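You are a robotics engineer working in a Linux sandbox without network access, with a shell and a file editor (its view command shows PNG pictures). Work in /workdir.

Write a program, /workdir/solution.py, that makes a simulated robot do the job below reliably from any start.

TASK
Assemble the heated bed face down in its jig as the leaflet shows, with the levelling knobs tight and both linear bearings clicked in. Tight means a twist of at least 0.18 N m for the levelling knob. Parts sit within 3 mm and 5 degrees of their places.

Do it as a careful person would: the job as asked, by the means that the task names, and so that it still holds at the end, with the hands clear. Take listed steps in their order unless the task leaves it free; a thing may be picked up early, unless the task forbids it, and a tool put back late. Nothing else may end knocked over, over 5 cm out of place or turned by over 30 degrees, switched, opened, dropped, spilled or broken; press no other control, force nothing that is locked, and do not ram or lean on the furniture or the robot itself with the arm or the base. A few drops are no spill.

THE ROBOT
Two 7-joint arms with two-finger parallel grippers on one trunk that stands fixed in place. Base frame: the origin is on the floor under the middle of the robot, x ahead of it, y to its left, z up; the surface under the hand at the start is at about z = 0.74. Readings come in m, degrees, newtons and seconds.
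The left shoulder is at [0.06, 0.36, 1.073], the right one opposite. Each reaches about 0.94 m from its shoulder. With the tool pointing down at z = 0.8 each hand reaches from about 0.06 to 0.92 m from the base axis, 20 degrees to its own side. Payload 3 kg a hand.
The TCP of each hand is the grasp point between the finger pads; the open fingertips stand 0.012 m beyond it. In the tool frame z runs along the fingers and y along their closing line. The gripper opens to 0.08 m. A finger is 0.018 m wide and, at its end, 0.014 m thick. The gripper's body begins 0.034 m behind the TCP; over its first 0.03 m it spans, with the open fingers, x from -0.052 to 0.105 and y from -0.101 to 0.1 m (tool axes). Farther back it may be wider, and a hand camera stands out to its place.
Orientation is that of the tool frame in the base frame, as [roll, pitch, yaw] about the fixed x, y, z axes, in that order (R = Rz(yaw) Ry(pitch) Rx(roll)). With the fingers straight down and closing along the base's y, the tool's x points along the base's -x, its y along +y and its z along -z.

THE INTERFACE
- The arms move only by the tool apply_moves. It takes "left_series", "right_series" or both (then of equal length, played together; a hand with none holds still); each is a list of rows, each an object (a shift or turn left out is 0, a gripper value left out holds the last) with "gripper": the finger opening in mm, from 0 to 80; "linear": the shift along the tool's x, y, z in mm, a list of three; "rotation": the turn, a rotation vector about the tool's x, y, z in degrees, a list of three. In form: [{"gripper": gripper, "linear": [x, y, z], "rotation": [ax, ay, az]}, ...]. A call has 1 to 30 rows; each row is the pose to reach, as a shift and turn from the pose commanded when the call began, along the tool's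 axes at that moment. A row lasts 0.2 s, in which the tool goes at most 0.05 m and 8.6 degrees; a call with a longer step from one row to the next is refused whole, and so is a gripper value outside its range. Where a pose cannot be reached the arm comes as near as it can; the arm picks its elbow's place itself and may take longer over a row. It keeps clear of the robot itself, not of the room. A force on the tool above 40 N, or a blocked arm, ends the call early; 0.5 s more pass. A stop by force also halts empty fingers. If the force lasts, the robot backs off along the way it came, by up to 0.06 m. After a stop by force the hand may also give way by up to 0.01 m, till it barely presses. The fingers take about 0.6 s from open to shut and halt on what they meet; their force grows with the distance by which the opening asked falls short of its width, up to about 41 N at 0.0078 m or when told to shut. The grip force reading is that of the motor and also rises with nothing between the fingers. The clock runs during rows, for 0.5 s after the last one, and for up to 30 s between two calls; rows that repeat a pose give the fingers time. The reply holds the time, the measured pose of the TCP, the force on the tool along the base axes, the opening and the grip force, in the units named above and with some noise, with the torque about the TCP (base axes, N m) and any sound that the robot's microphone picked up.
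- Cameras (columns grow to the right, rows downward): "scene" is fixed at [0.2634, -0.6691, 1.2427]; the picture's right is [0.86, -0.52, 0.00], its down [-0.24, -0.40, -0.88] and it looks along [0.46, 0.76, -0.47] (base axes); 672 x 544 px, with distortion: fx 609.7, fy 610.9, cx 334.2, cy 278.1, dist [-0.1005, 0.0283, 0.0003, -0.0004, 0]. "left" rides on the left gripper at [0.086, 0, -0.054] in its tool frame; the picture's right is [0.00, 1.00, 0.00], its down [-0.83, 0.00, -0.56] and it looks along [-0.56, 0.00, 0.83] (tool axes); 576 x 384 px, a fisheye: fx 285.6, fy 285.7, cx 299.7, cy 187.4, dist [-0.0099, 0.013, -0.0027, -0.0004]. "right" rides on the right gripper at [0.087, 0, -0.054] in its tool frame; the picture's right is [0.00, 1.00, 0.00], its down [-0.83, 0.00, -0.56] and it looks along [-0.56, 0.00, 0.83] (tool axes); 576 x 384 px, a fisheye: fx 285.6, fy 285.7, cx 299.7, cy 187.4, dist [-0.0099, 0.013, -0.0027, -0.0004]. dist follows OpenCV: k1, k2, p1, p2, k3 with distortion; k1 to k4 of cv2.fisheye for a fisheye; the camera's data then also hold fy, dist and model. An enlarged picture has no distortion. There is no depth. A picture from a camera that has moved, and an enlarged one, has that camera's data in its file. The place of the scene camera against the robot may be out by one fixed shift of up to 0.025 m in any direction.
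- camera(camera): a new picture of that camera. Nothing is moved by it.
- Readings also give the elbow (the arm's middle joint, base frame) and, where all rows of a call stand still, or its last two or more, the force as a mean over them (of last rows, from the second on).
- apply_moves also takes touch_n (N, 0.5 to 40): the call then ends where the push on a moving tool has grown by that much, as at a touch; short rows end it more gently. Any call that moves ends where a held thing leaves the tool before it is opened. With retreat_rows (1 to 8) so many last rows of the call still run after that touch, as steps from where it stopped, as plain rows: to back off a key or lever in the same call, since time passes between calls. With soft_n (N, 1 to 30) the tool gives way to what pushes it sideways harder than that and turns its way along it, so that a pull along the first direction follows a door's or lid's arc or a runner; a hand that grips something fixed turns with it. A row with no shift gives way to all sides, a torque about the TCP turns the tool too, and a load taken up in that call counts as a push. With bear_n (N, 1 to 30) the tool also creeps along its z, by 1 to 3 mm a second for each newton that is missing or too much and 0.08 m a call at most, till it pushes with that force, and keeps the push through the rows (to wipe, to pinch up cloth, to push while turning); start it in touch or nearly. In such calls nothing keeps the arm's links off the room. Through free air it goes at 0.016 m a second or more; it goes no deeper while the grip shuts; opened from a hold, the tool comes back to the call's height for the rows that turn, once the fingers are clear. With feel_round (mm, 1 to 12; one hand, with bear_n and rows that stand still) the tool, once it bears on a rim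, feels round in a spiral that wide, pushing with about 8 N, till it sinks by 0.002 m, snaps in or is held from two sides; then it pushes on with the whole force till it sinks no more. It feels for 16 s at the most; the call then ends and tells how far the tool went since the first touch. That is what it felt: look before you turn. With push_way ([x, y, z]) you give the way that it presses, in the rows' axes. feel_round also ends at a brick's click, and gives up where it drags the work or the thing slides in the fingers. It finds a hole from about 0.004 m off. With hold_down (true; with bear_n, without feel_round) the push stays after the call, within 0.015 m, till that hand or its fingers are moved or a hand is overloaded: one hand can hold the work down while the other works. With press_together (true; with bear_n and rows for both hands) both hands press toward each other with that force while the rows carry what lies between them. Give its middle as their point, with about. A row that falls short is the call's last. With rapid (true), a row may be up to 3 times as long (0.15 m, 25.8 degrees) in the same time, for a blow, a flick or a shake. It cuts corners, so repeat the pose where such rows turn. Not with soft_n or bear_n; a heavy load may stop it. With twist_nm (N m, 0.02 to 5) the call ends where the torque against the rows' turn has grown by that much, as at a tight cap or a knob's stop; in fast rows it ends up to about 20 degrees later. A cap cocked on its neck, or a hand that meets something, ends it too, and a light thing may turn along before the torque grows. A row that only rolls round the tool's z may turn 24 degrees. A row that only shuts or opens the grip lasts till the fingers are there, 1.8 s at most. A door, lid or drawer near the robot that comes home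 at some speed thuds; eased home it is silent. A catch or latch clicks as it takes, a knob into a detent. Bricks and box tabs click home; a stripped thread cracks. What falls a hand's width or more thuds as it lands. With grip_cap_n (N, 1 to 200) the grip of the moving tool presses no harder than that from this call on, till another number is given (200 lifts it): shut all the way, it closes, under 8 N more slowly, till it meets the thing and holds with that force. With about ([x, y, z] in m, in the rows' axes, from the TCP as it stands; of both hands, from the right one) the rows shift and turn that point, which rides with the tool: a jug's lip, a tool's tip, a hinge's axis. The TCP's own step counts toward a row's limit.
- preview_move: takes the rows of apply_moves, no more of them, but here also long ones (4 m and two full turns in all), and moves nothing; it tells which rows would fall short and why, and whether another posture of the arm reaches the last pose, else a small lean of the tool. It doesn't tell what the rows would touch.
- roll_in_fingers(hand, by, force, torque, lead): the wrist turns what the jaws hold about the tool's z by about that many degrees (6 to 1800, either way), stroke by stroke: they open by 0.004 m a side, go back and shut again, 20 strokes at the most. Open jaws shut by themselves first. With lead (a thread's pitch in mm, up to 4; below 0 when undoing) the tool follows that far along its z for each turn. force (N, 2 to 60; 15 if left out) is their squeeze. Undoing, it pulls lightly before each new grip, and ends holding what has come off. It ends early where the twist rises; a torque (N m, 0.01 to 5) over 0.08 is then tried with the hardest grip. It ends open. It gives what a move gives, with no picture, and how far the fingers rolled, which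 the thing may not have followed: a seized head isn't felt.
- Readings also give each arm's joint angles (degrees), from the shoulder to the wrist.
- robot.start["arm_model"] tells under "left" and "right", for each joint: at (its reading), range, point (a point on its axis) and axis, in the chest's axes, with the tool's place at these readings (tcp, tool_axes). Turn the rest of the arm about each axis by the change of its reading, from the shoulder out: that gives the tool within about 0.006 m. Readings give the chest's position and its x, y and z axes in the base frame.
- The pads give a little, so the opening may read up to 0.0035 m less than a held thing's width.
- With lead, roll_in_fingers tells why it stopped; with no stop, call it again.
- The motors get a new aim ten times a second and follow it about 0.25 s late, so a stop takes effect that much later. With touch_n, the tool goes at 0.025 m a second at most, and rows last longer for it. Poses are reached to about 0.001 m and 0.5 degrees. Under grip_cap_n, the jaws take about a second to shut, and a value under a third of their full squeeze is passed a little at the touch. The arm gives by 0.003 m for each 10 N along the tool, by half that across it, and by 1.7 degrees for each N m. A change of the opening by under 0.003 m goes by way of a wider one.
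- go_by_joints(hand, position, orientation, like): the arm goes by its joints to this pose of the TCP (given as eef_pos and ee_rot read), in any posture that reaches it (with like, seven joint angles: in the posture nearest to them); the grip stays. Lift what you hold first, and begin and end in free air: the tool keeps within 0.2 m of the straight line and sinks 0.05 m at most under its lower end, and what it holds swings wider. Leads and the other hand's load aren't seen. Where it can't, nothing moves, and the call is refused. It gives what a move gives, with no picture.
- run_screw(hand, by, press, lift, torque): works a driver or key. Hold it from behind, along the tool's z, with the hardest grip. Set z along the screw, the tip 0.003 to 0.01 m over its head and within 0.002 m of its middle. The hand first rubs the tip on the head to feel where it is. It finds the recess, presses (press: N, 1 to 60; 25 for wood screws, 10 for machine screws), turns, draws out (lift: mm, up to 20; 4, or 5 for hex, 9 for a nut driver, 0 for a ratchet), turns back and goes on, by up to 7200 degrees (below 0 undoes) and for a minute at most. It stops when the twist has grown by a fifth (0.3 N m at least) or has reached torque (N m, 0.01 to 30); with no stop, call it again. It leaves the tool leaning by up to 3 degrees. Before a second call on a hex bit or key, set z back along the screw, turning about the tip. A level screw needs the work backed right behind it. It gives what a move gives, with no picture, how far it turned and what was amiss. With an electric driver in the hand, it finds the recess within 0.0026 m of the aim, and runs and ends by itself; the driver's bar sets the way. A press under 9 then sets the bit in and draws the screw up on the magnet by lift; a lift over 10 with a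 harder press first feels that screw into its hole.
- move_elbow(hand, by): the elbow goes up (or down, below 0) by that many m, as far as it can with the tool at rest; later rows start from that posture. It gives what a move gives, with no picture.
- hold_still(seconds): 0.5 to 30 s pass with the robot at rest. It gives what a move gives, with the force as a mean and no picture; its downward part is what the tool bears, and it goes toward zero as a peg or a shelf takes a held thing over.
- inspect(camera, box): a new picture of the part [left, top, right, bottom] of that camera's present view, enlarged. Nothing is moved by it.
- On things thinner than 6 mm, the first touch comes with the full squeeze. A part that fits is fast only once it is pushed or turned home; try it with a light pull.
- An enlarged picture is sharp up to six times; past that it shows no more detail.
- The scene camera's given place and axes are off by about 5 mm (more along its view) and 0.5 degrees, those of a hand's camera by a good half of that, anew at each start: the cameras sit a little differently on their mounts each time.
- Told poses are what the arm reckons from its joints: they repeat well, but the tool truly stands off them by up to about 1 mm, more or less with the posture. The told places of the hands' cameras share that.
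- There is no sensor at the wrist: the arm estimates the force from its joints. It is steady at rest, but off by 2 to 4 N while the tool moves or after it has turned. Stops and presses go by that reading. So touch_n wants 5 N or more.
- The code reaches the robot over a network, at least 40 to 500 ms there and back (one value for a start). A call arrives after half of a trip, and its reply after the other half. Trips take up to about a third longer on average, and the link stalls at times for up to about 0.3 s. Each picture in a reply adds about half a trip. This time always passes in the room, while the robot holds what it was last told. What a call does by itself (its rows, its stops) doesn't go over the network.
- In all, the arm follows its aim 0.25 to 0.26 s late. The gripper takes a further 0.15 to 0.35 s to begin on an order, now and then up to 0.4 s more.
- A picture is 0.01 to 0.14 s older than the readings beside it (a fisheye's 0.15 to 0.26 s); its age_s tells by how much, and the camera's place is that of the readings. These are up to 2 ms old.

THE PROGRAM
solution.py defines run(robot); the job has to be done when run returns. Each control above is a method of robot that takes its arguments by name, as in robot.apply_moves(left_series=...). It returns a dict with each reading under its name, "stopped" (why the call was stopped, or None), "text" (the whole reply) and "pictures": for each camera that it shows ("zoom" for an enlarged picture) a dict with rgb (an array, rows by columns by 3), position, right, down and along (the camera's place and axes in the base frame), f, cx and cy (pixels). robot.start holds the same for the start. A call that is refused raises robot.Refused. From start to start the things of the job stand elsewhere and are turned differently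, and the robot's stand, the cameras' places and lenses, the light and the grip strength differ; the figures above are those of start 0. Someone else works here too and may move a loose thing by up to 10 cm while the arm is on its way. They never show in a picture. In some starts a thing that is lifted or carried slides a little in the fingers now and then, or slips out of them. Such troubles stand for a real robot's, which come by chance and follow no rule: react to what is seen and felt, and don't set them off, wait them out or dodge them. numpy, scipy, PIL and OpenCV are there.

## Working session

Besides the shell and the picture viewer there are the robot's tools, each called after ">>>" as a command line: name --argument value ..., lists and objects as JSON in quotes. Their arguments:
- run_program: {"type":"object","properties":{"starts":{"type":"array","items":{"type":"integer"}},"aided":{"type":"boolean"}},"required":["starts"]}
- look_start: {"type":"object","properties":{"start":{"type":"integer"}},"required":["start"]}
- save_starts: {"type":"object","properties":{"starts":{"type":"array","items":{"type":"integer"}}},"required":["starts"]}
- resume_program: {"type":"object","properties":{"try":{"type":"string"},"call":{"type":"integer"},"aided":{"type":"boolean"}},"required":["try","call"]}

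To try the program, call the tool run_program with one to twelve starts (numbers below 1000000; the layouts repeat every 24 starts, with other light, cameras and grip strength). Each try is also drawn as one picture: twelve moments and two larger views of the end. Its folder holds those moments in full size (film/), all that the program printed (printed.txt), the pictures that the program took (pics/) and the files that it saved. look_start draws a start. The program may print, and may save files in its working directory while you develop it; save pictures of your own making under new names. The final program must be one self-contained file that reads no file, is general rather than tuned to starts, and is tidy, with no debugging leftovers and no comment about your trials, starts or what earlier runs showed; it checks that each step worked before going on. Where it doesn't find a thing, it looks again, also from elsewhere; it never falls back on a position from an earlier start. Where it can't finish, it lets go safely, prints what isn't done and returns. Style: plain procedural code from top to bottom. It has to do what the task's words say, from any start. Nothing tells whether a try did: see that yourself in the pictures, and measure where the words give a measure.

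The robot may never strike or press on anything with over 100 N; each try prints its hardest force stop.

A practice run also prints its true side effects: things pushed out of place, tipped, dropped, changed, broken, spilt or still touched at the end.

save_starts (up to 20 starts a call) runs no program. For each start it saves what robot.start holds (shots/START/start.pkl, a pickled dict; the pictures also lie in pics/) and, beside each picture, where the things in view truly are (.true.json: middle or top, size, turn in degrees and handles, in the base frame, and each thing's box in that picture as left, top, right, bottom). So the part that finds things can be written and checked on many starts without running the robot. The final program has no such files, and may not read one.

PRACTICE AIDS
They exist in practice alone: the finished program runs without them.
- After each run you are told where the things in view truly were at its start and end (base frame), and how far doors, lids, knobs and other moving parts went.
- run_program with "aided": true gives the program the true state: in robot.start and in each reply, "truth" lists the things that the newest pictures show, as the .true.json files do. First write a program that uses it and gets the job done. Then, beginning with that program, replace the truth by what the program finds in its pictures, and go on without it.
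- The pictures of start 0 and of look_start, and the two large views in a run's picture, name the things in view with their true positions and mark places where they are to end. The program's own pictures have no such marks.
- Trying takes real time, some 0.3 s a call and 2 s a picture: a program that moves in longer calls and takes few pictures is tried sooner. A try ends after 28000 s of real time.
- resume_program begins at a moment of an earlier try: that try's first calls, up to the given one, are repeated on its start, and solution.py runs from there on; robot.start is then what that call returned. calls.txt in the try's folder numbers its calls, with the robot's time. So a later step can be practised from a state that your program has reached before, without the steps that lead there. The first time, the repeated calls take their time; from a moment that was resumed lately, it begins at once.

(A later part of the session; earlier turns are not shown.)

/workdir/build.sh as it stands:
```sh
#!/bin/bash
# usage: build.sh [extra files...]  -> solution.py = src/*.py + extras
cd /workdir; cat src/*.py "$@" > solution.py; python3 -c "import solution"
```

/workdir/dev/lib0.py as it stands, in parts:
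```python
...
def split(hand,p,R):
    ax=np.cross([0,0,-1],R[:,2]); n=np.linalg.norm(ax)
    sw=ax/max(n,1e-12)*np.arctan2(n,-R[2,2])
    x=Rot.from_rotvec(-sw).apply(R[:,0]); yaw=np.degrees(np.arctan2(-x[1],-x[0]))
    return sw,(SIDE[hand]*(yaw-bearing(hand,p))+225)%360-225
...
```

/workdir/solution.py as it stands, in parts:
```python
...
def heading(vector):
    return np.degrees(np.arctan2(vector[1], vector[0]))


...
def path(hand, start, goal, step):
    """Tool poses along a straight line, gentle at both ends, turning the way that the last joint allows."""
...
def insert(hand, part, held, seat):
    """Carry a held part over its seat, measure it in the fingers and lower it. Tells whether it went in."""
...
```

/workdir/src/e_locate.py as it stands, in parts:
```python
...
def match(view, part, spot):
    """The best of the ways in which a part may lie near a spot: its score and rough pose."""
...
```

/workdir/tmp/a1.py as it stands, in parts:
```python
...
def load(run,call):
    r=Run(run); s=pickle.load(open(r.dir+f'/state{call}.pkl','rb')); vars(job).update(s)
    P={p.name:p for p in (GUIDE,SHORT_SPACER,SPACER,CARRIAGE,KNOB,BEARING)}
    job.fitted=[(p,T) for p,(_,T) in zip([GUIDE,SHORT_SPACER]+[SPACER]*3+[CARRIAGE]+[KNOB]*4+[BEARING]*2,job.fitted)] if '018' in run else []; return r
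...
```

View /workdir/tmp/m1.png

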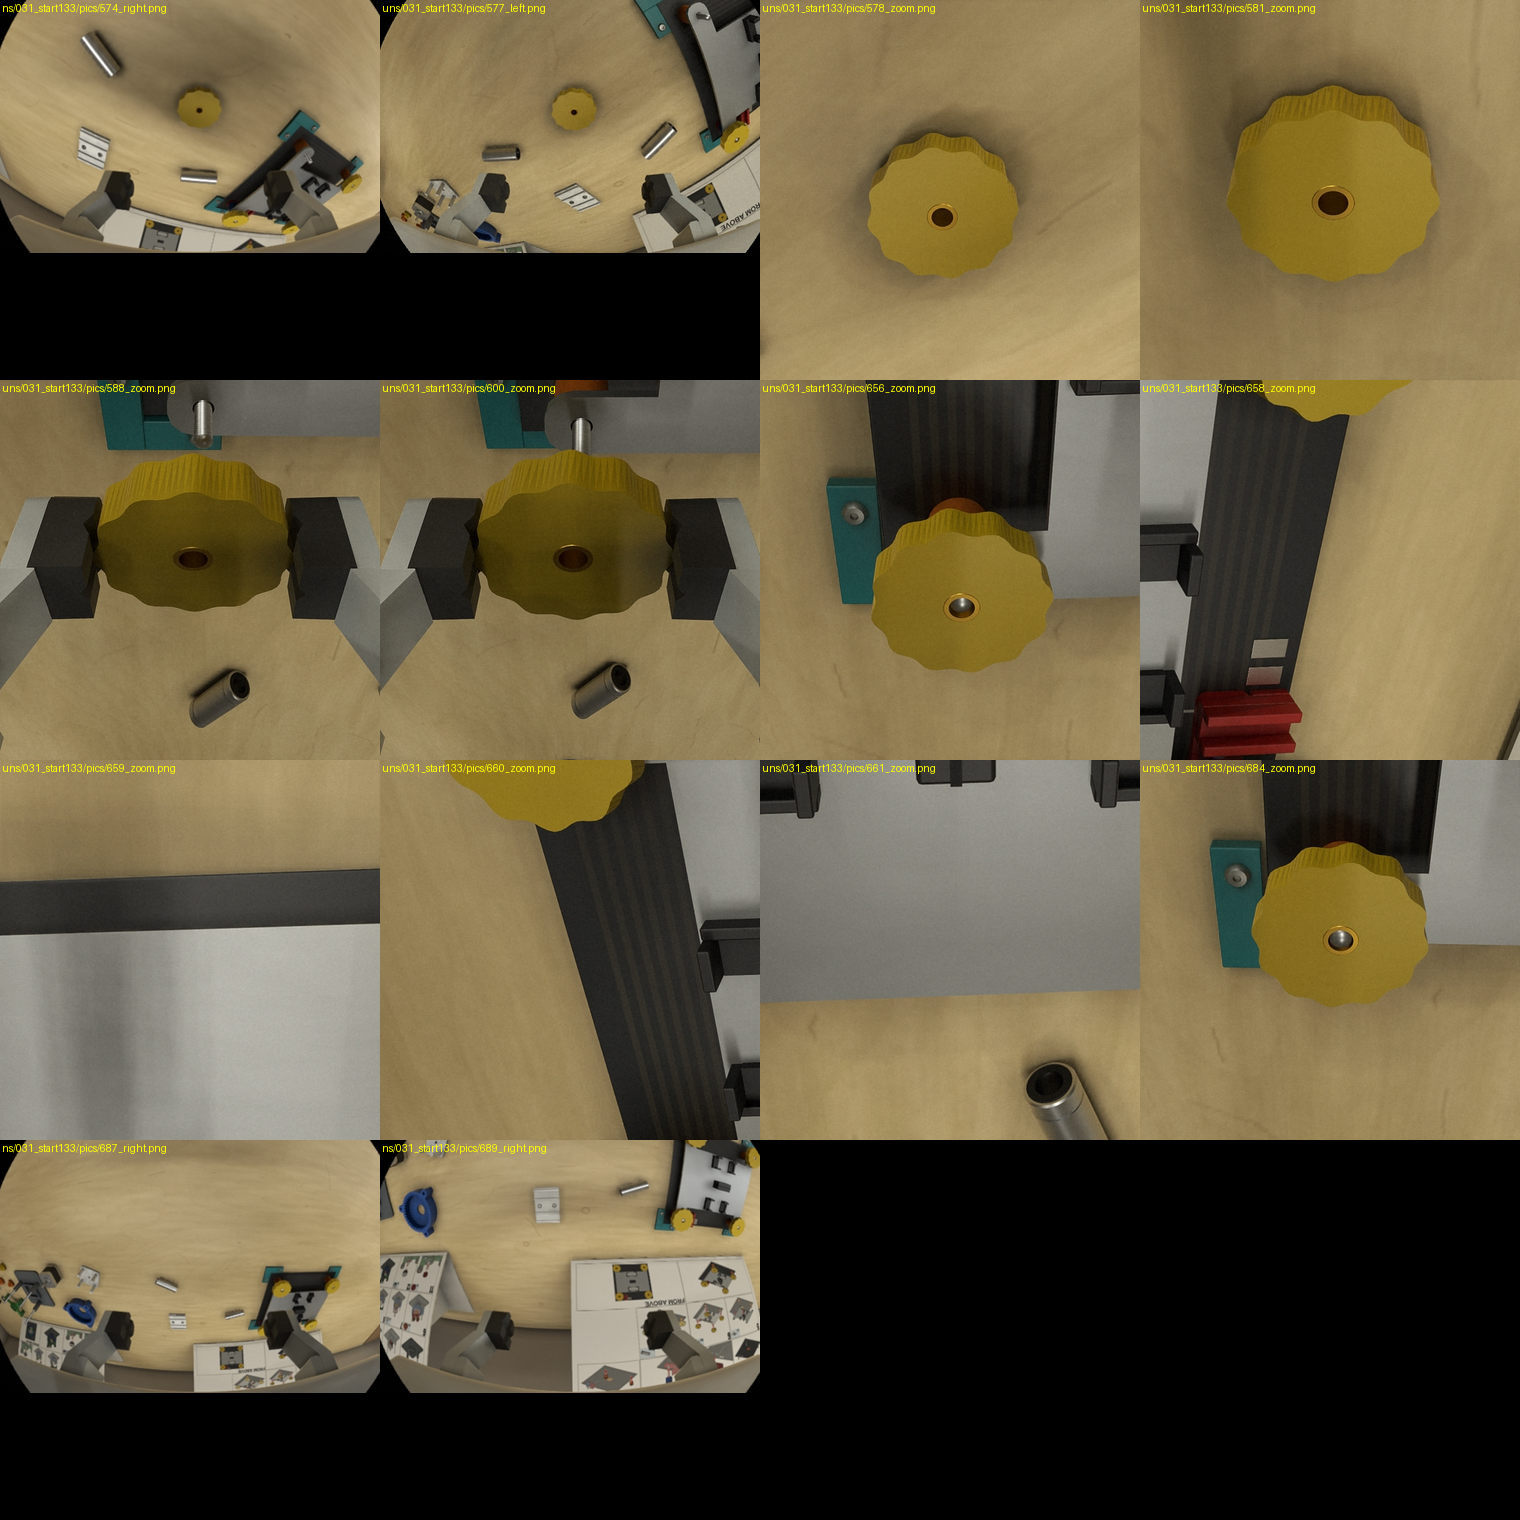

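View /workdir/tmp/m2.png

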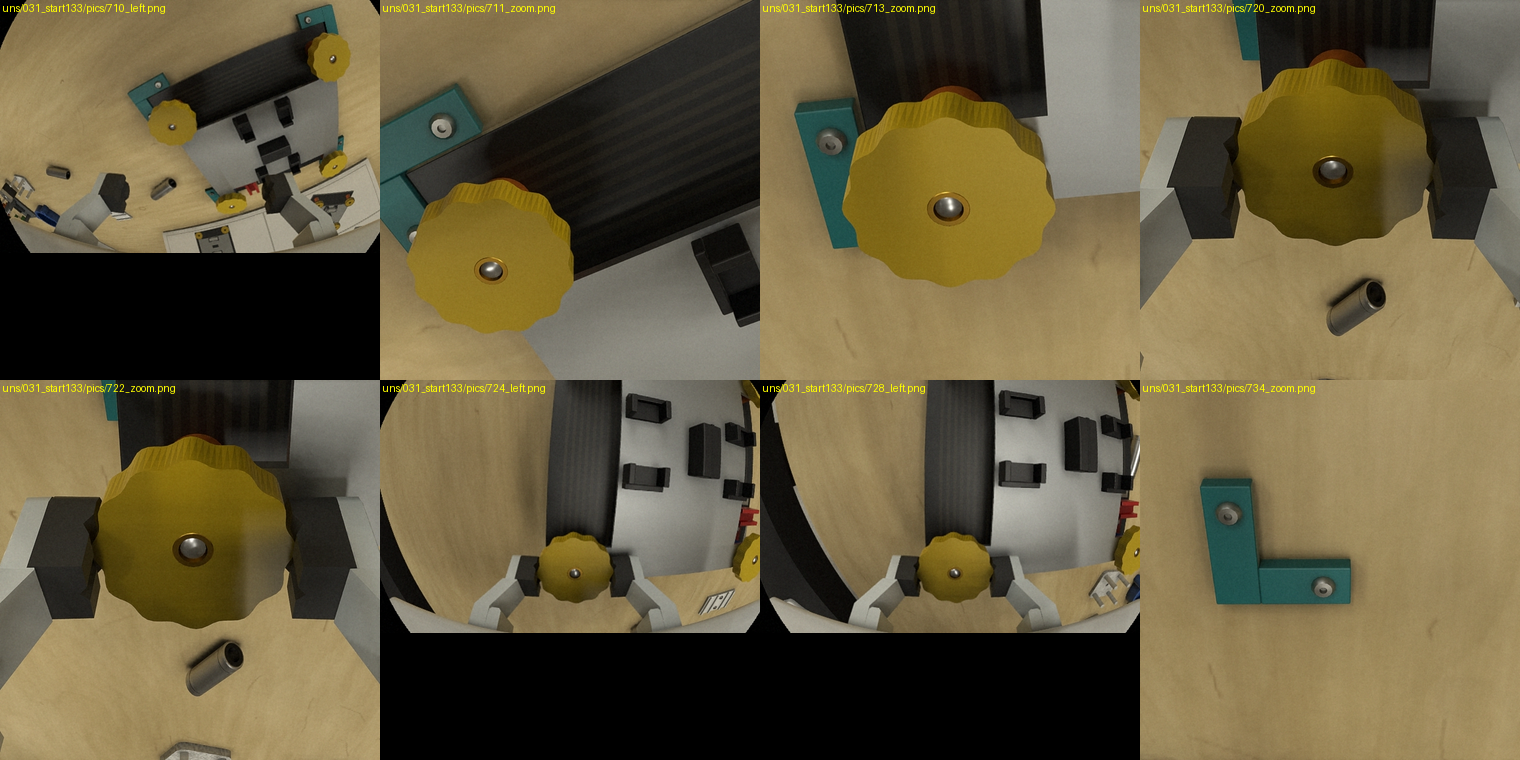

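```bash
cd /workdir && cat > tg.py <<'E'
import pickle,glob,sys,re,numpy as np
for run in sys.argv[1:]:
  for d in sorted(glob.glob(f'runs/{run}_start*')):
    try: L=open(d+'/trace.txt').read().split('\n')
    except: continue
    out=[];cur=None
    for l in L:
        if l.startswith('== call'):
            cur=None
            if 'knob' in l: cur=dict(n=0,F=0,q=[],stop=0,Fl=0); out.append(cur)
        m=re.match(r'#(\d+) \d+ (\w) tighten\S* \[(.*?)\] F=\[(.*?)\] Tz=(\S+) g=(\S+)/(\d+) q=(\S+),(\S+)',l)
        if m and cur is not None:
            F=np.array(m[4].split(),float); cur['n']+=1; cur['F']=max(cur['F'],np.linalg.norm(F)); cur['q'].append(float(m[8])); cur['stop']+='!!' in l; cur['h']=m[2]
    print(d[5:], ' | '.join(f"{c.get('h')} n{c['n']//3} F{c['F']:.0f} q{c['q'][0]:.0f}>{c['q'][-1]:.0f}{' S%d'%c['stop'] if c['stop'] else ''}" for c in out if c['q']))
E
python3 tg.py 025 026 030
```

```text
025_start72 l n17 F5 q28>15 | l n16 F5 q21>8 | l n19 F8 q19>7 | l n16 F8 q32>18
025_start73 l n18 F6 q36>31 | l n18 F8 q33>20 | l n17 F5 q32>19 | l n16 F4 q39>34
025_start74 l n17 F5 q28>23 | l n17 F6 q29>21 | l n18 F6 q30>23 | l n16 F5 q35>27
025_start75 l n41 F5 q-1>4 | l n42 F6 q0>5 | l n19 F7 q21>7 | l n18 F6 q27>22
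025_start76 l n24 F10 q33>20 | l n17 F7 q26>21 | l n17 F9 q36>31 | l n28 F7 q46>39
025_start77 l n18 F5 q15>9 | l n17 F6 q16>10 | l n18 F5 q18>12 | l n16 F6 q21>10
025_start78 l n19 F8 q20>12 | l n17 F6 q20>13 | l n18 F7 q21>16 | l n17 F7 q37>33
025_start79 l n18 F5 q38>32 | l n16 F6 q37>31 | l n19 F6 q42>36 | l n16 F5 q16>9
025_start80 l n17 F7 q31>22 | l n16 F5 q23>21 | l n17 F6 q31>23 | l n16 F8 q31>23
025_start81 l n17 F7 q30>26 | l n18 F14 q27>16 | l n17 F7 q23>11 | l n17 F9 q26>19
025_start82 l n17 F9 q25>13 | l n16 F8 q21>11 | l n19 F8 q21>6 | l n19 F8 q16>7
025_start83 l n18 F8 q40>38 | l n16 F6 q42>35 | l n17 F6 q44>38 | l n18 F9 q44>42
026_start84 l n17 F7 q39>24 | l n20 F6 q35>32 | l n17 F5 q36>30 | l n16 F8 q45>36
026_start85 l n18 F7 q34>18 | l n16 F9 q20>15 | l n16 F5 q34>26 | l n16 F5 q47>41
026_start86 
026_start87 l n19 F8 q27>20 | l n16 F9 q29>22 | l n16 F7 q33>24 | l n17 F6 q35>31
026_start88 l n21 F8 q17>10 | l n16 F6 q16>8 | l n20 F10 q19>9 | l n19 F8 q27>20
026_start89 l n17 F10 q32>20 | l n17 F8 q22>21 | l n18 F9 q31>22 | l n16 F5 q27>18
026_start90 l n77 F4 q20>27 | l n40 F6 q21>25 | l n17 F8 q35>26 | l n18 F6 q46>44
026_start91 l n19 F7 q9>1 | l n29 F7 q12>4 | l n16 F8 q13>4 | l n21 F8 q14>8
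026_start92 l n18 F5 q24>19 | l n18 F8 q26>19 | l n17 F5 q26>19 | l n20 F5 q35>31
026_start93 l n17 F12 q34>21 | l n17 F7 q25>12 | l n16 F8 q22>13 | l n16 F8 q36>28
026_start94 l n17 F5 q30>22 | l n16 F6 q30>20 | l n17 F7 q31>24 | l n17 F7 q44>39
026_start95 l n17 F5 q17>11 | l n18 F5 q19>14 | l n16 F8 q31>21 | l n18 F5 q44>41
030_start120 l n17 F5 q30>21 | l n16 F7 q28>16 | l n16 F4 q26>16 | l n17 F6 q38>28
030_start121 l n18 F6 q33>30 | l n18 F6 q31>25 | l n17 F7 q38>27 | l n16 F7 q44>38
030_start122 l n20 F8 q24>20 | l n16 F5 q27>18 | l n16 F8 q32>23 | l n18 F6 q35>32
030_start123 l n41 F7 q-16>-14 | l n77 F16 q-17>-1 | l n18 F9 q14>6 | l n18 F10 q22>17
030_start124 l n19 F7 q37>18 | l n18 F6 q25>21 | l n17 F7 q35>26 | l n18 F7 q44>36
030_start125 l n16 F7 q15>1 | l n17 F5 q12>4 | l n17 F7 q13>4 | l n16 F6 q14>4
030_start126 l n16 F5 q19>8 | l n16 F6 q18>9 | l n16 F6 q20>6 | l n16 F6 q31>24
030_start127 l n19 F8 q32>17 | l n16 F7 q25>13 | l n16 F7 q23>10 | l n17 F6 q32>25
030_start128 l n17 F5 q26>16 | l n18 F6 q18>19 | l n18 F5 q25>20 | l n16 F5 q27>17
030_start129 l n18 F8 q29>23 | l n16 F8 q24>12 | l n21 F8 q23>18 | l n26 F7 q26>21
030_start130 l n16 F5 q24>18 | l n18 F6 q26>22 | l n19 F6 q29>20 | l n17 F5 q30>22
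030_start131 l n21 F5 q41>37 | l n18 F6 q41>38 | l n18 F5 q44>41 | l n18 F6 q46>42
```

```bash
cd /workdir && cat > tmp/cp.py <<'E'
import json,glob,sys,numpy as np
sys.path.insert(0,'/workdir')
from solution import *
np.set_printoptions(precision=1,suppress=True)
d,a,b=sys.argv[1],int(sys.argv[2]),int(sys.argv[3])
for f in sorted(glob.glob(f'runs/{d}/pics/*.json')):
    n=int(f.split('/')[-1][:3])
    if a<=n<=b:
        j=json.load(open(f)); E=np.eye(4); E[:3,:3]=np.array([j['right'],j['down'],j['along']]).T; E[:3,3]=np.array(j['position'])*1000
        tcp=E[:3,3]
        # tool x is roughly -(horizontal part of along)
        print(f.split('/')[-1], tcp, 'right-heading %.0f'%heading(E[:3,0]), 'yaw %.0f'%(heading(E[:3,0])-90))
E
python3 tmp/cp.py 031_start133 540 690; awk '{print $1,$2,$4}' runs/031_start133/calls.txt | grep go_by; grep -c go_by runs/031_start*/calls.txt | tr '\n' ' '; ls runs/031_start133/film
```

```text
547_zoom.json [541.9 283.9 885.4] right-heading 30 yaw -60
549_zoom.json [654.5 224.8 942.1] right-heading 0 yaw -90
550_zoom.json [654.6 224.8 942. ] right-heading 0 yaw -90
551_zoom.json [654.5 224.8 942.1] right-heading 0 yaw -90
552_zoom.json [654.6 224.8 942. ] right-heading 0 yaw -90
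555_right.json [ 727.1 -209.   898.5] right-heading 103 yaw 13
556_zoom.json [ 727.1 -209.2  898.4] right-heading 103 yaw 13
558_zoom.json [ 771.3 -269.7  866.1] right-heading 153 yaw 63
564_zoom.json [ 771.9 -268.8  866.6] right-heading 153 yaw 63
566_right.json [ 600.6 -147.   865. ] right-heading 180 yaw 90
574_right.json [ 525.4 -102.4  898.6] right-heading 119 yaw 29
577_left.json [533.6  -8.3 898.1] right-heading 52 yaw -38
578_zoom.json [533.6  -8.3 898.1] right-heading 52 yaw -38
581_zoom.json [599.9  24.1 868. ] right-heading 0 yaw -90
588_zoom.json [583.5 154.9 866.3] right-heading 0 yaw -90
600_zoom.json [585.2 155.8 864.4] right-heading -0 yaw -90
656_zoom.json [583.9 154.5 885.5] right-heading -0 yaw -90
658_zoom.json [655.2 225.4 942.5] right-heading -0 yaw -90
659_zoom.json [655.2 225.4 942.5] right-heading -0 yaw -90
660_zoom.json [655.2 225.3 942.5] right-heading -0 yaw -90
661_zoom.json [655.1 225.2 942.5] right-heading -0 yaw -90
684_zoom.json [582.5 151.7 888.5] right-heading 1 yaw -89
687_right.json [ 343.  -100.2 1035.2] right-heading 90 yaw 0
689_right.json [ 633.4 -100.1 1034.1] right-heading 90 yaw 0
596 1077.9 go_by_joints
runs/031_start132/calls.txt:0 runs/031_start133/calls.txt:1 runs/031_start134/calls.txt:0 runs/031_start135/calls.txt:0 runs/031_start136/calls.txt:0 runs/031_start137/calls.txt:0 runs/031_start138/calls.txt:0 runs/031_start139/calls.txt:0 runs/031_start140/calls.txt:0 runs/031_start141/calls.txt:0 runs/031_start142/calls.txt:0 runs/031_start143/calls.txt:0 00_0s.png
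01_39s.png
02_86s.png
03_124s.png
04_197s.png
05_281s.png
06_444s.png
07_612s.png
08_758s.png
09_891s.png
10_1105s.png
11_1252s.png
```

```bash
cd /workdir && cp solution.py tmp/solution_v030_clean.py && ./build.sh dev/hook.py
```

```text
(no output)
```

>>> run_program --starts '[133,140]' --aided true

```text
start 133: the program ran to its end; ended at 1166 s after 669 calls; force stops 0; side effects: none; picture: runs/032_start133/film.png
truly, at the start (base frame, m): cable guide middle [0.445, 0.073, 0.747], turned 152.0 degrees; short silicone spacer middle [0.387, -0.149, 0.747], turned 22.0 degrees; silicone spacer middle [0.524, -0.139, 0.749], turned -51.0 degrees; silicone spacer middle [0.777, -0.001, 0.749], turned 95.0 degrees; silicone spacer middle [0.731, -0.077, 0.749], turned 104.0 degrees; bed carriage middle [0.704, 0.477, 0.749], turned -71.0 degrees; linear bearing middle [0.687, -0.013, 0.747], turned 111.0 degrees; linear bearing middle [0.594, -0.164, 0.747], turned 60.0 degrees; levelling knob middle [0.584, -0.009, 0.747], turned -75.0 degrees; levelling knob middle [0.81, -0.193, 0.747], turned 93.0 degrees; levelling knob middle [0.711, -0.215, 0.747], turned 121.0 degrees; levelling knob middle [0.568, 0.331, 0.747], turned 91.0 degrees; heated bed middle [0.655, 0.14, 0.758], turned -90.0 degrees; pinned planet carrier middle [0.58, -0.345, 0.755], turned -70.0 degrees; bare stepper motor middle [0.57, -0.455, 0.771], turned -86.0 degrees; leaflet middle [0.913, 0.101, 0.873], turned -88.0 degrees
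truly, at the end (base frame, m): cable guide middle [0.73, 0.084, 0.75], turned -90.0 degrees; short silicone spacer middle [0.725, 0.07, 0.753], turned 97.0 degrees; silicone spacer middle [0.725, 0.209, 0.752], turned 8.0 degrees; silicone spacer middle [0.585, 0.071, 0.752], turned -174.0 degrees; silicone spacer middle [0.585, 0.211, 0.752], turned 144.0 degrees; bed carriage middle [0.655, 0.141, 0.77], turned -90.0 degrees; linear bearing middle [0.618, 0.141, 0.775], turned 90.0 degrees; linear bearing middle [0.692, 0.141, 0.774], turned 90.0 degrees; levelling knob middle [0.725, 0.21, 0.77], turned -101.0 degrees; levelling knob middle [0.585, 0.07, 0.77], turned 44.0 degrees; levelling knob middle [0.585, 0.21, 0.77], turned 87.0 degrees; levelling knob middle [0.725, 0.07, 0.77], turned -58.0 degrees; bare stepper motor middle [0.57, -0.455, 0.771], turned -86.0 degrees; pinned planet carrier middle [0.58, -0.345, 0.755], turned -70.0 degrees; ring gear housing middle [0.707, -0.418, 0.751], turned -78.0 degrees; bearing bridge middle [0.728, -0.756, 0.758], turned -98.0 degrees
The heated bed is assembled.

start 140: the program ran to its end; ended at 1448 s after 799 calls; force stops 0; side effects: none; picture: runs/032_start140/film.png
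truly, at the start (base frame, m): cable guide middle [0.636, -0.015, 0.747], turned -80.0 degrees; short silicone spacer middle [0.777, 0.143, 0.747], turned 174.0 degrees; silicone spacer middle [0.585, -0.107, 0.749], turned -111.0 degrees; silicone spacer middle [0.43, 0.038, 0.749], turned -60.0 degrees; silicone spacer middle [0.746, -0.079, 0.749], turned -35.0 degrees; bed carriage middle [0.533, 0.379, 0.749], turned -36.0 degrees; linear bearing middle [0.515, -0.066, 0.747], turned -88.0 degrees; linear bearing middle [0.59, -0.19, 0.747], turned -92.0 degrees; levelling knob middle [0.916, -0.177, 0.747], turned 127.0 degrees; levelling knob middle [0.574, -0.023, 0.747], turned 67.0 degrees; levelling knob middle [0.437, -0.163, 0.747], turned 159.0 degrees; levelling knob middle [0.704, 0.295, 0.747], turned 0.0 degrees; pinned planet carrier middle [0.58, -0.345, 0.755], turned -70.0 degrees; bare stepper motor middle [0.57, -0.455, 0.771], turned -86.0 degrees; ring gear housing middle [0.707, -0.418, 0.751], turned -78.0 degrees; heated bed middle [0.655, 0.14, 0.758], turned -90.0 degrees
truly, at the end (base frame, m): cable guide middle [0.73, 0.084, 0.75], turned -90.0 degrees; short silicone spacer middle [0.724, 0.07, 0.753], turned 106.0 degrees; silicone spacer middle [0.585, 0.21, 0.752], turned -84.0 degrees; silicone spacer middle [0.585, 0.071, 0.752], turned 44.0 degrees; bed carriage middle [0.655, 0.14, 0.77], turned -91.0 degrees; linear bearing middle [0.692, 0.14, 0.774], turned -90.0 degrees; linear bearing middle [0.618, 0.14, 0.775], turned -91.0 degrees; levelling knob middle [0.585, 0.071, 0.77], turned 49.0 degrees; levelling knob middle [0.725, 0.07, 0.77], turned -21.0 degrees; levelling knob middle [0.725, 0.21, 0.77], turned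 146.0 degrees; levelling knob middle [0.585, 0.211, 0.77], turned -91.0 degrees; bare stepper motor middle [0.57, -0.455, 0.771], turned -86.0 degrees; pinned planet carrier middle [0.58, -0.345, 0.755], turned -70.0 degrees; ring gear housing middle [0.707, -0.418, 0.751], turned -78.0 degrees; bearing bridge middle [0.728, -0.756, 0.758], turned -98.0 degrees; leaflet middle [0.899, -0.59, 0.873], turned -90.0 degrees
The heated bed is assembled.
```

```bash
cd /workdir && cp tmp/solution_v030_clean.py solution.py; python3 tg.py 032; cat > tmp/q3.py <<'E'
import glob,re,numpy as np
for d in sorted(glob.glob('runs/02[56]_start*')+glob.glob('runs/03[02]_start*')):
    P={'l':[],'r':[]};M={'l':0,'r':0};g=0
    for l in open(d+'/trace.txt'):
        m=re.match(r'#(\d+) \d+ (\w) (\S+) .* q=(\S+),(\S+)',l)
        if m:
            q=float(m[4]); M[m[2]]=max(M[m[2]],abs(q))
            if 'cross<park' in m[3]: P[m[2]].append(int(q))
            if m[3].startswith('park'): P[m[2]].append('J%d'%q)
    print(d[5:],M,'L',*P['l'],' R',*P['r'])
E
python3 tmp/q3.py | cut -c1-190; python3 - <<'E'
L=[l.split() for l in open('/workdir/runs/031_start140/calls.txt')]
t=0;o=[]
for l in L:
    dt=float(l[1])-t;t=float(l[1])
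    o.append((f'\n[{l[0]}] ' if int(l[0])%50==0 else '')+(f'{dt:.1f}' if l[3]=='apply_moves' else l[3][0]))
print(' '.join(o))
E
```

```text
032_start133 l n18 F8 q33>24 | l n17 F6 q25>24 | l n16 F6 q40>33 | l n17 F8 q47>39
032_start140 l n19 F6 q20>12 | l n16 F7 q22>9 | l n17 F9 q19>13 | l n16 F6 q29>21
025_start72 {'l': 52.0, 'r': 29.0} L -17 0 11 7 22 33  R -8 -10 -12 -15 -14
025_start73 {'l': 63.0, 'r': 44.0} L -26 -11 0 9 20 30 18 46 63  R -2 -8 -6 -6 -5 -4 -5 -4
025_start74 {'l': 59.0, 'r': 35.0} L -13 14 27 40 59  R -10 -8 -10 -11
025_start75 {'l': 51.0, 'r': 44.0} L -14 0 9 30  R -11 -13 -21
025_start76 {'l': 61.0, 'r': 54.0} L -15 0 13 25 11 26 46 61  R -8 -6 -10 -11 -13 -11 -12
025_start77 {'l': 46.0, 'r': 47.0} L -14 8 4 20  R -10 -7 -11
025_start78 {'l': 55.0, 'r': 56.0} L -14 0 17 14 34 55  R -7 5 5 2 -2
025_start79 {'l': 107.0, 'r': 50.0} L -13 2 29 107 J-17 -4 10  R -8 7 2 -1 -7
025_start80 {'l': 47.0, 'r': 22.0} L -13 1 20 20 36  R -8 -8 -9 -12
025_start81 {'l': 51.0, 'r': 53.0} L -15 1 16 22 36  R -8 -8 1 -4
025_start82 {'l': 47.0, 'r': 36.0} L -13 1 14 30 2  R -9 -9 -6 -11
025_start83 {'l': 107.0, 'r': 32.0} L -13 7 23 39 107 J-14  R -12 -13 -11 -12
026_start84 {'l': 142.0, 'r': 33.0} L -21 -5 6 30 50 34 52 55 108 J-16 -4  R -8 -1 -3 -5 -9 -10 -12 -12
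026_start85 {'l': 66.0, 'r': 38.0} L -15 1 13 21 40 66  R -8 -3 -4 -8 -11
026_start86 {'l': 130.0, 'r': 121.0} L -16 0 10 -8 -7 7 8 6 27 35 48 99 J-16  R -8 -8 1 0 10 22 44 69 62 78 J-17 -21 -10 -1 -1
026_start87 {'l': 67.0, 'r': 48.0} L -14 0 49 67  R -12 1 -5
026_start88 {'l': 55.0, 'r': 27.0} L -21 -7 -6 9 23 37 55  R -8 -10 1 -5 -7 3
026_start89 {'l': 49.0, 'r': 16.0} L -11 4 21 21  R -14 -14 -15
026_start90 {'l': 107.0, 'r': 46.0} L -17 -6 6 19 35 107 J-16 -28 -13  R -3 -5 -3 -4 -7 2 3
026_start91 {'l': 45.0, 'r': 14.0} L -14 2  R -9
026_start92 {'l': 50.0, 'r': 24.0} L -13 7 22 12 31 50  R -11 -13 -18 -20 -22
026_start93 {'l': 49.0, 'r': 18.0} L -14 0 14 14 30  R -8 -18 -15 -14
026_start94 {'l': 58.0, 'r': 21.0} L -14 -1 16 30 58  R -10 -9 -11 -11
026_start95 {'l': 69.0, 'r': 28.0} L -13 1 13 29 60  R -10 -9 -10 -11
030_start120 {'l': 56.0, 'r': 30.0} L -12 4 19 19 35 53  R -7 -8 -10 -14 -12
030_start121 {'l': 143.0, 'r': 40.0} L -23 -7 -8 -16 -4 9 22 35 61 56 106 J-16  R -2 -9 1 3 4 6 3 0 -1
030_start122 {'l': 61.0, 'r': 37.0} L -13 11 16 34 24 42 61  R -9 -7 -9 2 1 -2
030_start123 {'l': 49.0, 'r': 44.0} L -18 -8 1 30  R -9 -12 -18
030_start124 {'l': 54.0, 'r': 54.0} L -18 -3 12 23 21 33 38  R -7 -12 -14 -15 -12 -13
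030_start125 {'l': 46.0, 'r': 50.0} L -14 -12 6 -4 -2 13  R -8 3 1 0 -5
030_start126 {'l': 48.0, 'r': 48.0} L -14 0 17 6 20 32  R -7 1 -2 -4 -6
030_start127 {'l': 52.0, 'r': 51.0} L -12 2 4 11 13 7 20 19 11 25  R -8 8 20 35 32 28 19 34 36
030_start128 {'l': 45.0, 'r': 21.0} L -22 -8 7 20 37  R -8 -8 -9 -11
030_start129 {'l': 43.0, 'r': 51.0} L -14 1 15 24 40  R -12 -11 -7 -10
030_start130 {'l': 46.0, 'r': 32.0} L -20 -5 9 23 21  R -8 -10 -8 -11
030_start131 {'l': 108.0, 'r': 31.0} L -10 9 24 43 108 J-14  R -12 -13 -12 -13
032_start133 {'l': 140.0, 'r': 34.0} L -15 0 12 33 66 64 55  R -13 -12 -7 -7 -12
032_start140 {'l': 45.0, 'r': 34.0} L -18 2 12 3 4 4 19  R -8 -11 -16 -34 -24 -25
2.8 2.3 i i c 2.8 c 2.5 c 2.8 c 2.0 1.8 i i c 2.8 c 2.6 c 2.8 c 2.8 i i i i 5.6 1.4 i i i i 3.5 i i i i 3.4 c i 3.1 i 1.5 1.3 2.5 1.3 1.7 1.9 
[50] i 1.8 1.6 2.9 1.8 1.9 1.6 1.3 i 3.8 i i i i 3.5 c i 2.4 i 1.7 1.2 2.5 1.3 1.6 3.1 i 1.6 1.8 2.1 1.7 1.9 1.5 1.2 i 1.9 i i i i 2.6 c i 3.9 i 1.8 1.3 2.5 1.2 1.7 2.9 
[100] i 1.6 1.9 2.9 1.5 1.9 1.6 0.9 i 2.2 i i i i 2.6 c i 3.9 i 1.8 1.3 2.6 1.3 1.7 2.6 i 1.5 1.7 2.8 1.7 1.8 1.7 1.3 i 2.2 i i i i 3.8 3.9 c i 2.7 i 1.4 1.3 2.4 1.3 1.7 
[150] i 3.5 c 1.6 2.8 1.5 1.8 1.7 2.9 c 4.3 3.7 c i 4.0 i 1.8 1.3 2.2 1.3 1.6 1.7 i 1.6 1.6 2.9 1.5 1.8 1.7 1.2 i 1.8 i i i i 4.2 c i 2.7 i 1.6 1.9 2.5 1.2 1.7 2.6 i i i 
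[200] i 1.6 1.7 1.9 1.4 1.9 1.5 0.9 i 1.6 i i i i 2.8 c i 3.5 i 1.4 1.3 2.5 1.7 1.7 2.1 i 1.6 1.7 1.4 1.6 3.6 3.1 1.3 4.8 3.0 1.1 4.6 3.0 1.3 4.3 3.0 1.1 4.6 3.1 1.2 4.8 3.1 1.2 4.8 3.1 
[250] 1.2 4.6 3.1 1.3 4.7 3.1 1.3 4.8 3.0 1.3 4.6 3.2 1.4 4.7 3.0 1.3 4.8 1.6 1.3 3.0 1.6 1.3 3.0 1.9 1.2 3.2 1.5 1.2 3.0 1.7 1.3 2.9 2.0 1.3 3.2 1.4 1.3 1.3 1.8 1.3 2.6 i 2.3 i i i i 3.2 c i 
[300] 3.6 i 1.3 1.3 2.5 1.8 1.6 3.5 i 1.7 1.7 1.4 1.9 3.4 3.1 1.2 4.8 3.1 1.2 5.0 3.1 1.2 4.8 3.1 1.2 4.8 3.1 1.2 4.8 3.1 1.0 4.8 3.1 1.0 4.7 3.1 1.3 4.6 3.1 1.3 4.8 3.0 1.3 5.5 3.1 2.0 4.7 3.1 1.2 4.8 
[350] 1.5 1.3 3.0 1.6 1.3 2.9 1.9 1.4 3.1 1.5 1.0 2.8 1.7 1.2 1.2 1.9 1.3 2.4 i 2.3 i i i i 3.6 c i 3.6 i 1.4 1.3 2.4 1.8 1.7 1.8 i 1.6 1.6 1.5 1.9 3.6 3.0 1.7 4.7 3.1 1.5 4.8 3.0 1.7 4.8 
[400] 3.0 1.7 5.5 3.1 2.4 4.8 3.1 2.0 4.9 3.1 1.7 4.8 3.0 1.5 4.6 3.0 1.7 4.8 3.0 1.7 4.7 3.0 1.5 5.0 3.0 1.7 4.8 1.5 1.2 3.2 1.6 1.4 2.8 1.9 1.7 3.2 1.5 1.7 3.0 1.7 1.2 1.5 1.9 1.2 2.5 i 2.2 i i i 
[450] i 3.9 3.7 c i 4.1 3.8 2.5 2.6 4.7 1.4 1.9 1.7 3.5 c 2.8 c 2.7 c 2.8 c 2.0 1.5 c 2.8 c 2.7 c 2.8 c 3.1 3.7 c i 3.4 i 1.6 1.3 2.4 1.8 1.8 i 2.9 c 1.6 2.7 1.8 1.8 1.3 2.4 
[500] c 4.0 4.3 c i 3.2 i 1.4 1.3 2.3 1.7 1.7 1.7 i 1.6 1.7 1.5 1.2 3.6 3.1 1.3 4.7 3.1 1.3 4.8 3.0 1.3 4.6 3.1 1.3 4.6 3.1 1.2 4.8 3.0 1.3 5.1 3.1 1.1 4.8 3.0 1.3 4.8 3.0 1.1 4.5 3.1 1.3 4.6 3.1 
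[550] 1.7 4.9 3.1 1.3 4.8 1.6 1.1 3.4 1.6 1.3 2.8 1.8 1.3 2.5 1.4 1.3 2.8 1.6 1.3 1.4 1.9 1.2 2.4 i 3.9 i 3.8 i 1.3 i i i i 2.8 c i 1.9 i 3.0 i 1.8 1.3 2.5 1.2 1.7 2.5 i 1.5 2.1 1.5 
[600] 1.9 1.8 0.9 i 3.8 i 3.8 i 1.4 i i i i 4.0 3.1 c i 1.9 i 3.7 i 1.7 1.3 2.5 1.2 1.7 i 1.8 c 1.6 2.5 1.6 1.9 1.7 3.1 c 3.6 4.7 c i 1.9 i 3.3 i 1.8 1.2 2.5 1.5 1.7 2.8 
[650] i 1.5 2.0 1.5 1.8 1.5 1.0 i 1.6 i i i i 3.7
```

```bash
cd /workdir && cat > tmp/jq.py <<'E'
import pickle,sys,numpy as np
np.set_printoptions(precision=0,suppress=True,linewidth=200)
d=pickle.load(open(f'runs/{sys.argv[1]}/calls.pkl','rb'))
T={int(l.split()[0][1:]):l.split()[3] for l in open(f'runs/{sys.argv[1]}/trace.txt') if l.startswith('#')}
t=0;ns=0
for n,(name,kw,r,_,_) in enumerate(d['log'],1):
    if 'clock' not in r: continue
    dt=r['clock']-t;t=r['clock']
    if int(sys.argv[2])<=n<=int(sys.argv[3]) and ('left_series' in kw or kw.get('hand')=='left'):
        ns=ns+1 if T[n].startswith('tighten') else 0
        if 5<ns<38 or ns>42: continue
        print(n,T[n][:24].ljust(24),len(kw.get('left_series',[])),'%.1f'%dt,np.array(r['left_eef_pos'])*1000,int(r['left_ee_rot'][2]),np.array(r['left_joint angles']).astype(int),(np.array(r['left_elbow'])*1000).astype(int),np.array(r['left_force']).astype(int))
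E
grep "== call" runs/032_start133/trace.txt | cut -c1-40 | tr '\n' ' '; echo; python3 tmp/jq.py 032_start133 485 669
```

```text
== call 33 (cable guide, [ 70. -70.   3. == call 58 (short spacer, [ 70. -70.   6 == call 83 (spacer, [70. 70.  3.]y0t0) == call 108 (spacer, [-70.  70.   3.]y0t == call 155 (spacer, [-70. -70.   3.]y0t == call 202 (carriage, [ 0.  0. 21.]y-90 == call 230 (knob, [ 70. -70.  24.]y0t0) == call 310 (knob, [70. 70. 24.]y0t0) == call 387 (knob, [-70.  70.  24.]y0t0) == call 483 (knob, [-70. -70.  24.]y0t0) == call 583 (bearing, [37.   0.  34.5]y- == call 613 (bearing, [-37.    0.   34.5 
489 fly<cross<park           15 4.2 [500. 541. 979.] 179 [-88 -11  65 138  14  47 -33] [ 134  328 1390] [ 0 -2  0]
511 fly<cross<travel         17 4.1 [602. -38. 843.] 143 [-109  -47  139   96   37   50  -21] [ 201  119 1242] [0 0 0]
514 fly<cross<park           17 5.2 [500. 541. 979.] 179 [-86 -10  64 138  13  47 -32] [ 133  332 1389] [ 0 -2  0]
515 fly<cross<travel         18 4.2 [602. -42. 812.] 89 [ -3  56  48  93 -51  54 -26] [ 357  317 1201] [0 1 0]
517 seize<pick<take          1 1.4 [602. -42. 812.] 89 [ -3  56  48  93 -51  54 -26] [ 357  317 1201] [0 2 0]
518 fly<seize<pick           3 1.2 [599. -39. 776.] 90 [ -2  59  45  93 -52  51 -24] [ 363  312 1185] [0 2 0]
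519 creep<seize<pick         9 2.4 [599. -39. 753.] 90 [  0  61  44  92 -53  49 -24] [ 367  307 1172] [0 0 0]
520 seize<pick<take          1 1.6 [599. -39. 753.] 90 [  0  61  44  92 -53  49 -24] [ 367  307 1172] [0 0 0]
521 fly<seize<pick           5 1.6 [599. -39. 811.] 90 [ -4  56  48  94 -50  53 -25] [ 356  319 1203] [0 0 0]
522 fly<cross<travel         5 1.6 [584.  70. 812.] 89 [-19  47  50 112 -51  46 -29] [ 333  389 1248] [-1  1  0]
524 fly<insert<bring         4 1.5 [584.  72. 794.] 90 [-18  49  48 112 -53  44 -28] [ 340  390 1239] [0 0 0]
525 creep<sink<insert        5 1.6 [584.  72. 785.] 90 [-18  50  47 111 -53  43 -28] [ 343  388 1233] [ 0  0 -1]
526 creep<sink<insert        4 1.3 [584.  71. 782.] 90 [-17  50  47 111 -54  43 -27] [ 344  387 1230] [-1  0  0]
527 tighten<bring<fit_part   4 1.7 [584.  71. 782.] 89 [-17  50  47 111 -54  44 -28] [ 343  384 1232] [0 0 0]
528 tighten<bring<fit_part   8 3.4 [585.  70. 782.] 179 [ -5  42  34 112 -39  36  53] [ 327  339 1258] [ 0 -7  1]
529 tighten<bring<fit_part   12 2.9 [584.  70. 781.] 0 [ -24   58   56  109  -65   52 -113] [ 356  418 1199] [-2  0  2]
530 tighten<bring<fit_part   1 1.0 [585.  71. 780.] 0 [ -24   58   56  109  -65   52 -113] [ 356  420 1197] [-1  2  0]
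531 tighten<bring<fit_part   14 4.5 [584.  70. 781.] 179 [ -5  42  34 112 -40  36  54] [ 328  340 1258] [-1 -6  0]
564 tighten<bring<fit_part   14 4.6 [584.  70. 777.] 179 [ -4  43  33 112 -39  35  53] [ 329  337 1257] [-1 -6  1]
565 tighten<bring<fit_part   4 1.4 [584.  70. 777.] 134 [-11  47  40 111 -47  39  13] [ 339  361 1242] [-1 -3  2]
566 tighten<bring<fit_part   1 1.4 [584.  70. 777.] 134 [-11  47  40 111 -47  39  13] [ 339  361 1242] [ 0 -1  0]
567 tighten<bring<fit_part   6 3.2 [585.  71. 776.] 179 [ -5  43  33 112 -39  36  54] [ 330  337 1255] [ 1 -7  1]
568 tighten<bring<fit_part   5 1.6 [584.  70. 776.] 135 [-11  46  40 111 -47  39  14] [ 339  360 1242] [-1 -5  2]
579 let_go<bring<fit_part    2 1.4 [585.  72. 776.] 134 [-10  46  39 111 -46  38  12] [ 337  357 1246] [ 0 -1  0]
580 fly<let_go<bring         6 1.8 [585.  71. 831.] 134 [-14  40  44 113 -41  43  10] [ 315  366 1276] [ 0 -1  0]
581 let_go<bring<fit_part    1 1.1 [585.  71. 831.] 134 [-14  40  44 113 -41  43  10] [ 315  366 1276] [ 0 -1  0]
582 fly<cross<travel         9 2.4 [584.  70. 832.] 89 [-20  44  51 113 -49  46 -30] [ 325  389 1262] [0 0 0]
584 fly<cross<travel         15 3.9 [655. 140. 909.] 179 [-16  33  41 106 -27  50  37] [ 291  372 1303] [ 1 -3  0]
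586 fly<cross<travel         15 3.7 [654. 139. 909.] 89 [-28  41  55 105 -41  56 -44] [ 307  415 1279] [0 0 0]
588 fly<cross<travel         3 1.3 [654. 140. 889.] 89 [-27  42  53 105 -42  54 -43] [ 313  414 1270] [0 0 0]
593 fly<cross<travel         10 3.3 [ 596. -168.  847.] 135 [ 18  61  41  70 -40  63  17] [ 335  212 1172] [ 0 -1  0]
596 fly<cross<travel         5 2.0 [657. -88. 850.] 143 [ 10  58  39  72 -38  61  17] [ 347  252 1183] [ 0 -1  1]
598 fly<cross<travel         14 3.7 [ 593. -163.  811.] 60 [ 14  66  47  70 -49  62 -54] [ 348  224 1146] [0 0 0]
600 seize<pick<take          1 1.6 [ 593. -163.  811.] 60 [ 14  66  47  70 -49  62 -54] [ 348  224 1146] [-1  0  0]
601 fly<seize<pick           3 1.2 [ 592. -164.  774.] 59 [ 15  71  47  68 -52  62 -54] [ 351  219 1120] [0 1 0]
602 creep<seize<pick         8 2.1 [ 593. -163.  753.] 59 [ 15  73  46  67 -53  59 -54] [ 350  217 1110] [0 0 0]
603 seize<pick<take          1 1.2 [ 593. -163.  753.] 59 [ 15  73  46  67 -53  59 -54] [ 352  218 1109] [0 1 0]
604 fly<seize<pick           5 1.6 [ 593. -163.  812.] 59 [ 13  67  48  70 -50  62 -54] [ 348  227 1144] [0 0 0]
605 fly<cross<travel         10 2.6 [691. 140. 812.] 89 [-19  54  46  95 -48  52 -44] [ 352  402 1213] [0 0 0]
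607 fly<insert<bring         4 1.5 [691. 140. 794.] 89 [-19  55  45  95 -48  50 -44] [ 356  401 1203] [0 0 0]
608 creep<click_in<insert    7 2.0 [692. 141. 780.] 89 [-18  57  43  94 -49  49 -44] [ 359  401 1194] [-1  2  6]
609 let_go<bring<fit_part    2 1.3 [692. 141. 780.] 89 [-18  57  43  94 -49  49 -44] [ 359  401 1194] [0 0 0]
610 fly<let_go<bring         6 1.8 [691. 141. 836.] 89 [-20  51  47  96 -45  52 -45] [ 345  403 1226] [0 0 0]
611 let_go<bring<fit_part    1 1.8 [691. 141. 836.] 89 [-20  51  47  96 -45  52 -45] [ 345  403 1226] [0 0 0]
612 fly<cross<travel         1 0.9 [691. 140. 833.] 89 [-20  51  47  96 -45  53 -45] [ 346  402 1225] [0 0 0]
614 fly<cross<travel         15 3.7 [654. 140. 909.] 179 [-15  32  39 107 -26  49  36] [ 288  370 1305] [ 1 -3  0]
616 fly<cross<travel         15 3.7 [654. 140. 909.] 89 [-27  40  54 105 -40  55 -45] [ 304  412 1282] [1 1 0]
618 fly<cross<travel         3 1.3 [654. 140. 889.] 89 [-26  42  53 106 -41  53 -44] [ 312  412 1273] [0 0 0]
623 fly<cross<travel         11 3.6 [690.  -7. 847.] 149 [  3  54  37  79 -35  57  17] [ 352  293 1201] [ 1 -3  0]
626 fly<cross<travel         5 2.0 [652.  82. 850.] 154 [ -9  42  39 101 -35  48  20] [ 327  352 1261] [ 0 -3  1]
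628 fly<cross<travel         9 2.7 [686. -12. 811.] 111 [  0  61  42  78 -43  57 -16] [ 365  301 1173] [0 0 0]
630 seize<pick<take          1 1.5 [686. -12. 811.] 111 [  0  61  42  78 -43  57 -16] [ 366  301 1172] [ 1 -1  0]
631 fly<seize<pick           3 1.2 [685. -12. 775.] 111 [  2  64  40  76 -44  55 -16] [ 369  296 1152] [1 0 0]
632 creep<seize<pick         9 2.4 [686. -12. 753.] 111 [  3  66  38  75 -45  53 -16] [ 372  291 1139] [ 0 -1  1]
633 seize<pick<take          1 1.1 [686. -12. 753.] 111 [  3  66  38  75 -45  53 -16] [ 372  291 1139] [ 0 -1  1]
634 fly<seize<pick           5 1.6 [686. -12. 812.] 111 [  1  60  40  78 -42  57 -17] [ 364  298 1176] [0 0 0]
635 fly<cross<travel         7 2.0 [617. 140. 812.] 89 [-24  45  48 112 -49  44 -37] [ 326  415 1255] [-1  0  0]
637 fly<insert<bring         4 1.5 [617. 140. 794.] 89 [-23  47  46 112 -50  43 -37] [ 333  412 1245] [0 0 1]
638 creep<click_in<insert    7 1.9 [617. 140. 783.] 89 [-22  48  44 111 -51  42 -36] [ 337  412 1237] [-1  1  0]
639 creep<click_in<insert    5 1.5 [618. 140. 782.] 89 [-22  48  44 111 -51  41 -37] [ 336  413 1237] [0 0 0]
640 stir<click_in<insert     12 3.0 [618. 140. 782.] 89 [-22  48  44 111 -51  41 -36] [ 336  412 1238] [0 0 7]
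641 creep<click_in<insert    4 1.4 [618. 140. 781.] 89 [-22  48  44 111 -51  41 -36] [ 336  412 1238] [-2  0 15]
642 stir<click_in<insert     12 2.9 [618. 141. 781.] 89 [-22  48  44 111 -51  42 -36] [ 337  410 1237] [0 1 9]
643 creep<click_in<insert    5 1.6 [618. 142. 780.] 89 [-21  48  43 111 -51  41 -36] [ 337  410 1239] [-2 -1  0]
644 let_go<bring<fit_part    2 1.4 [619. 141. 781.] 89 [-21  48  43 111 -51  42 -36] [ 337  408 1238] [0 0 1]
645 fly<let_go<bring         6 1.8 [618. 142. 835.] 89 [-25  42  48 113 -45  45 -39] [ 315  413 1269] [-1  0  0]
646 let_go<bring<fit_part    1 1.6 [618. 142. 835.] 89 [-25  42  48 113 -45  45 -39] [ 315  413 1269] [-1  0  0]
647 fly<cross<travel         1 0.7 [617. 140. 834.] 89 [-25  42  48 113 -45  45 -39] [ 316  411 1268] [-1  0  0]
649 fly<cross<travel         4 1.6 [654. 139. 889.] 89 [-26  42  52 105 -41  53 -44] [ 311  411 1274] [-1  0  0]
654 mend<fit_part            1 2.1 [654. 139. 889.] 89 [-26  42  52 105 -41  53 -44] [ 311  411 1274] [-1  0  0]
655 fly<mend<fit_part        5 1.5 [618. 140. 800.] 89 [-22  45  45 112 -48  43 -38] [ 328  409 1252] [-1  0  0]
656 creep<mend<fit_part      9 2.4 [618. 140. 779.] 89 [-21  48  43 111 -50  41 -37] [ 337  405 1238] [0 0 0]
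657 mend<fit_part            1 1.2 [618. 140. 779.] 89 [-21  48  43 111 -50  41 -37] [ 337  405 1238] [0 0 0]
658 creep<click_in<mend      3 1.1 [618. 141. 779.] 89 [-21  48  42 111 -50  41 -37] [ 337  405 1238] [0 1 5]
659 let_go<mend<fit_part     2 1.4 [618. 141. 779.] 89 [-21  48  42 111 -50  41 -37] [ 336  406 1239] [1 0 0]
660 fly<let_go<mend          6 1.8 [618. 141. 834.] 89 [-25  42  49 113 -45  45 -39] [ 316  413 1269] [ 1  0 -1]
661 let_go<mend<fit_part     1 1.6 [618. 141. 834.] 89 [-25  42  49 113 -45  45 -39] [ 316  413 1269] [1 0 0]
662 fly<cross<travel         1 0.8 [617. 140. 834.] 89 [-25  42  49 113 -45  45 -39] [ 316  413 1269] [2 0 0]
664 fly<cross<travel         4 1.5 [654. 140. 889.] 89 [-25  41  51 106 -40  53 -45] [ 311  407 1276] [0 0 0]
669 fly<cross<park           15 4.1 [500. 541. 978.] -179 [-77  -8  55 138   9  46 -29] [ 126  347 1392] [ 1 -4  2]
```

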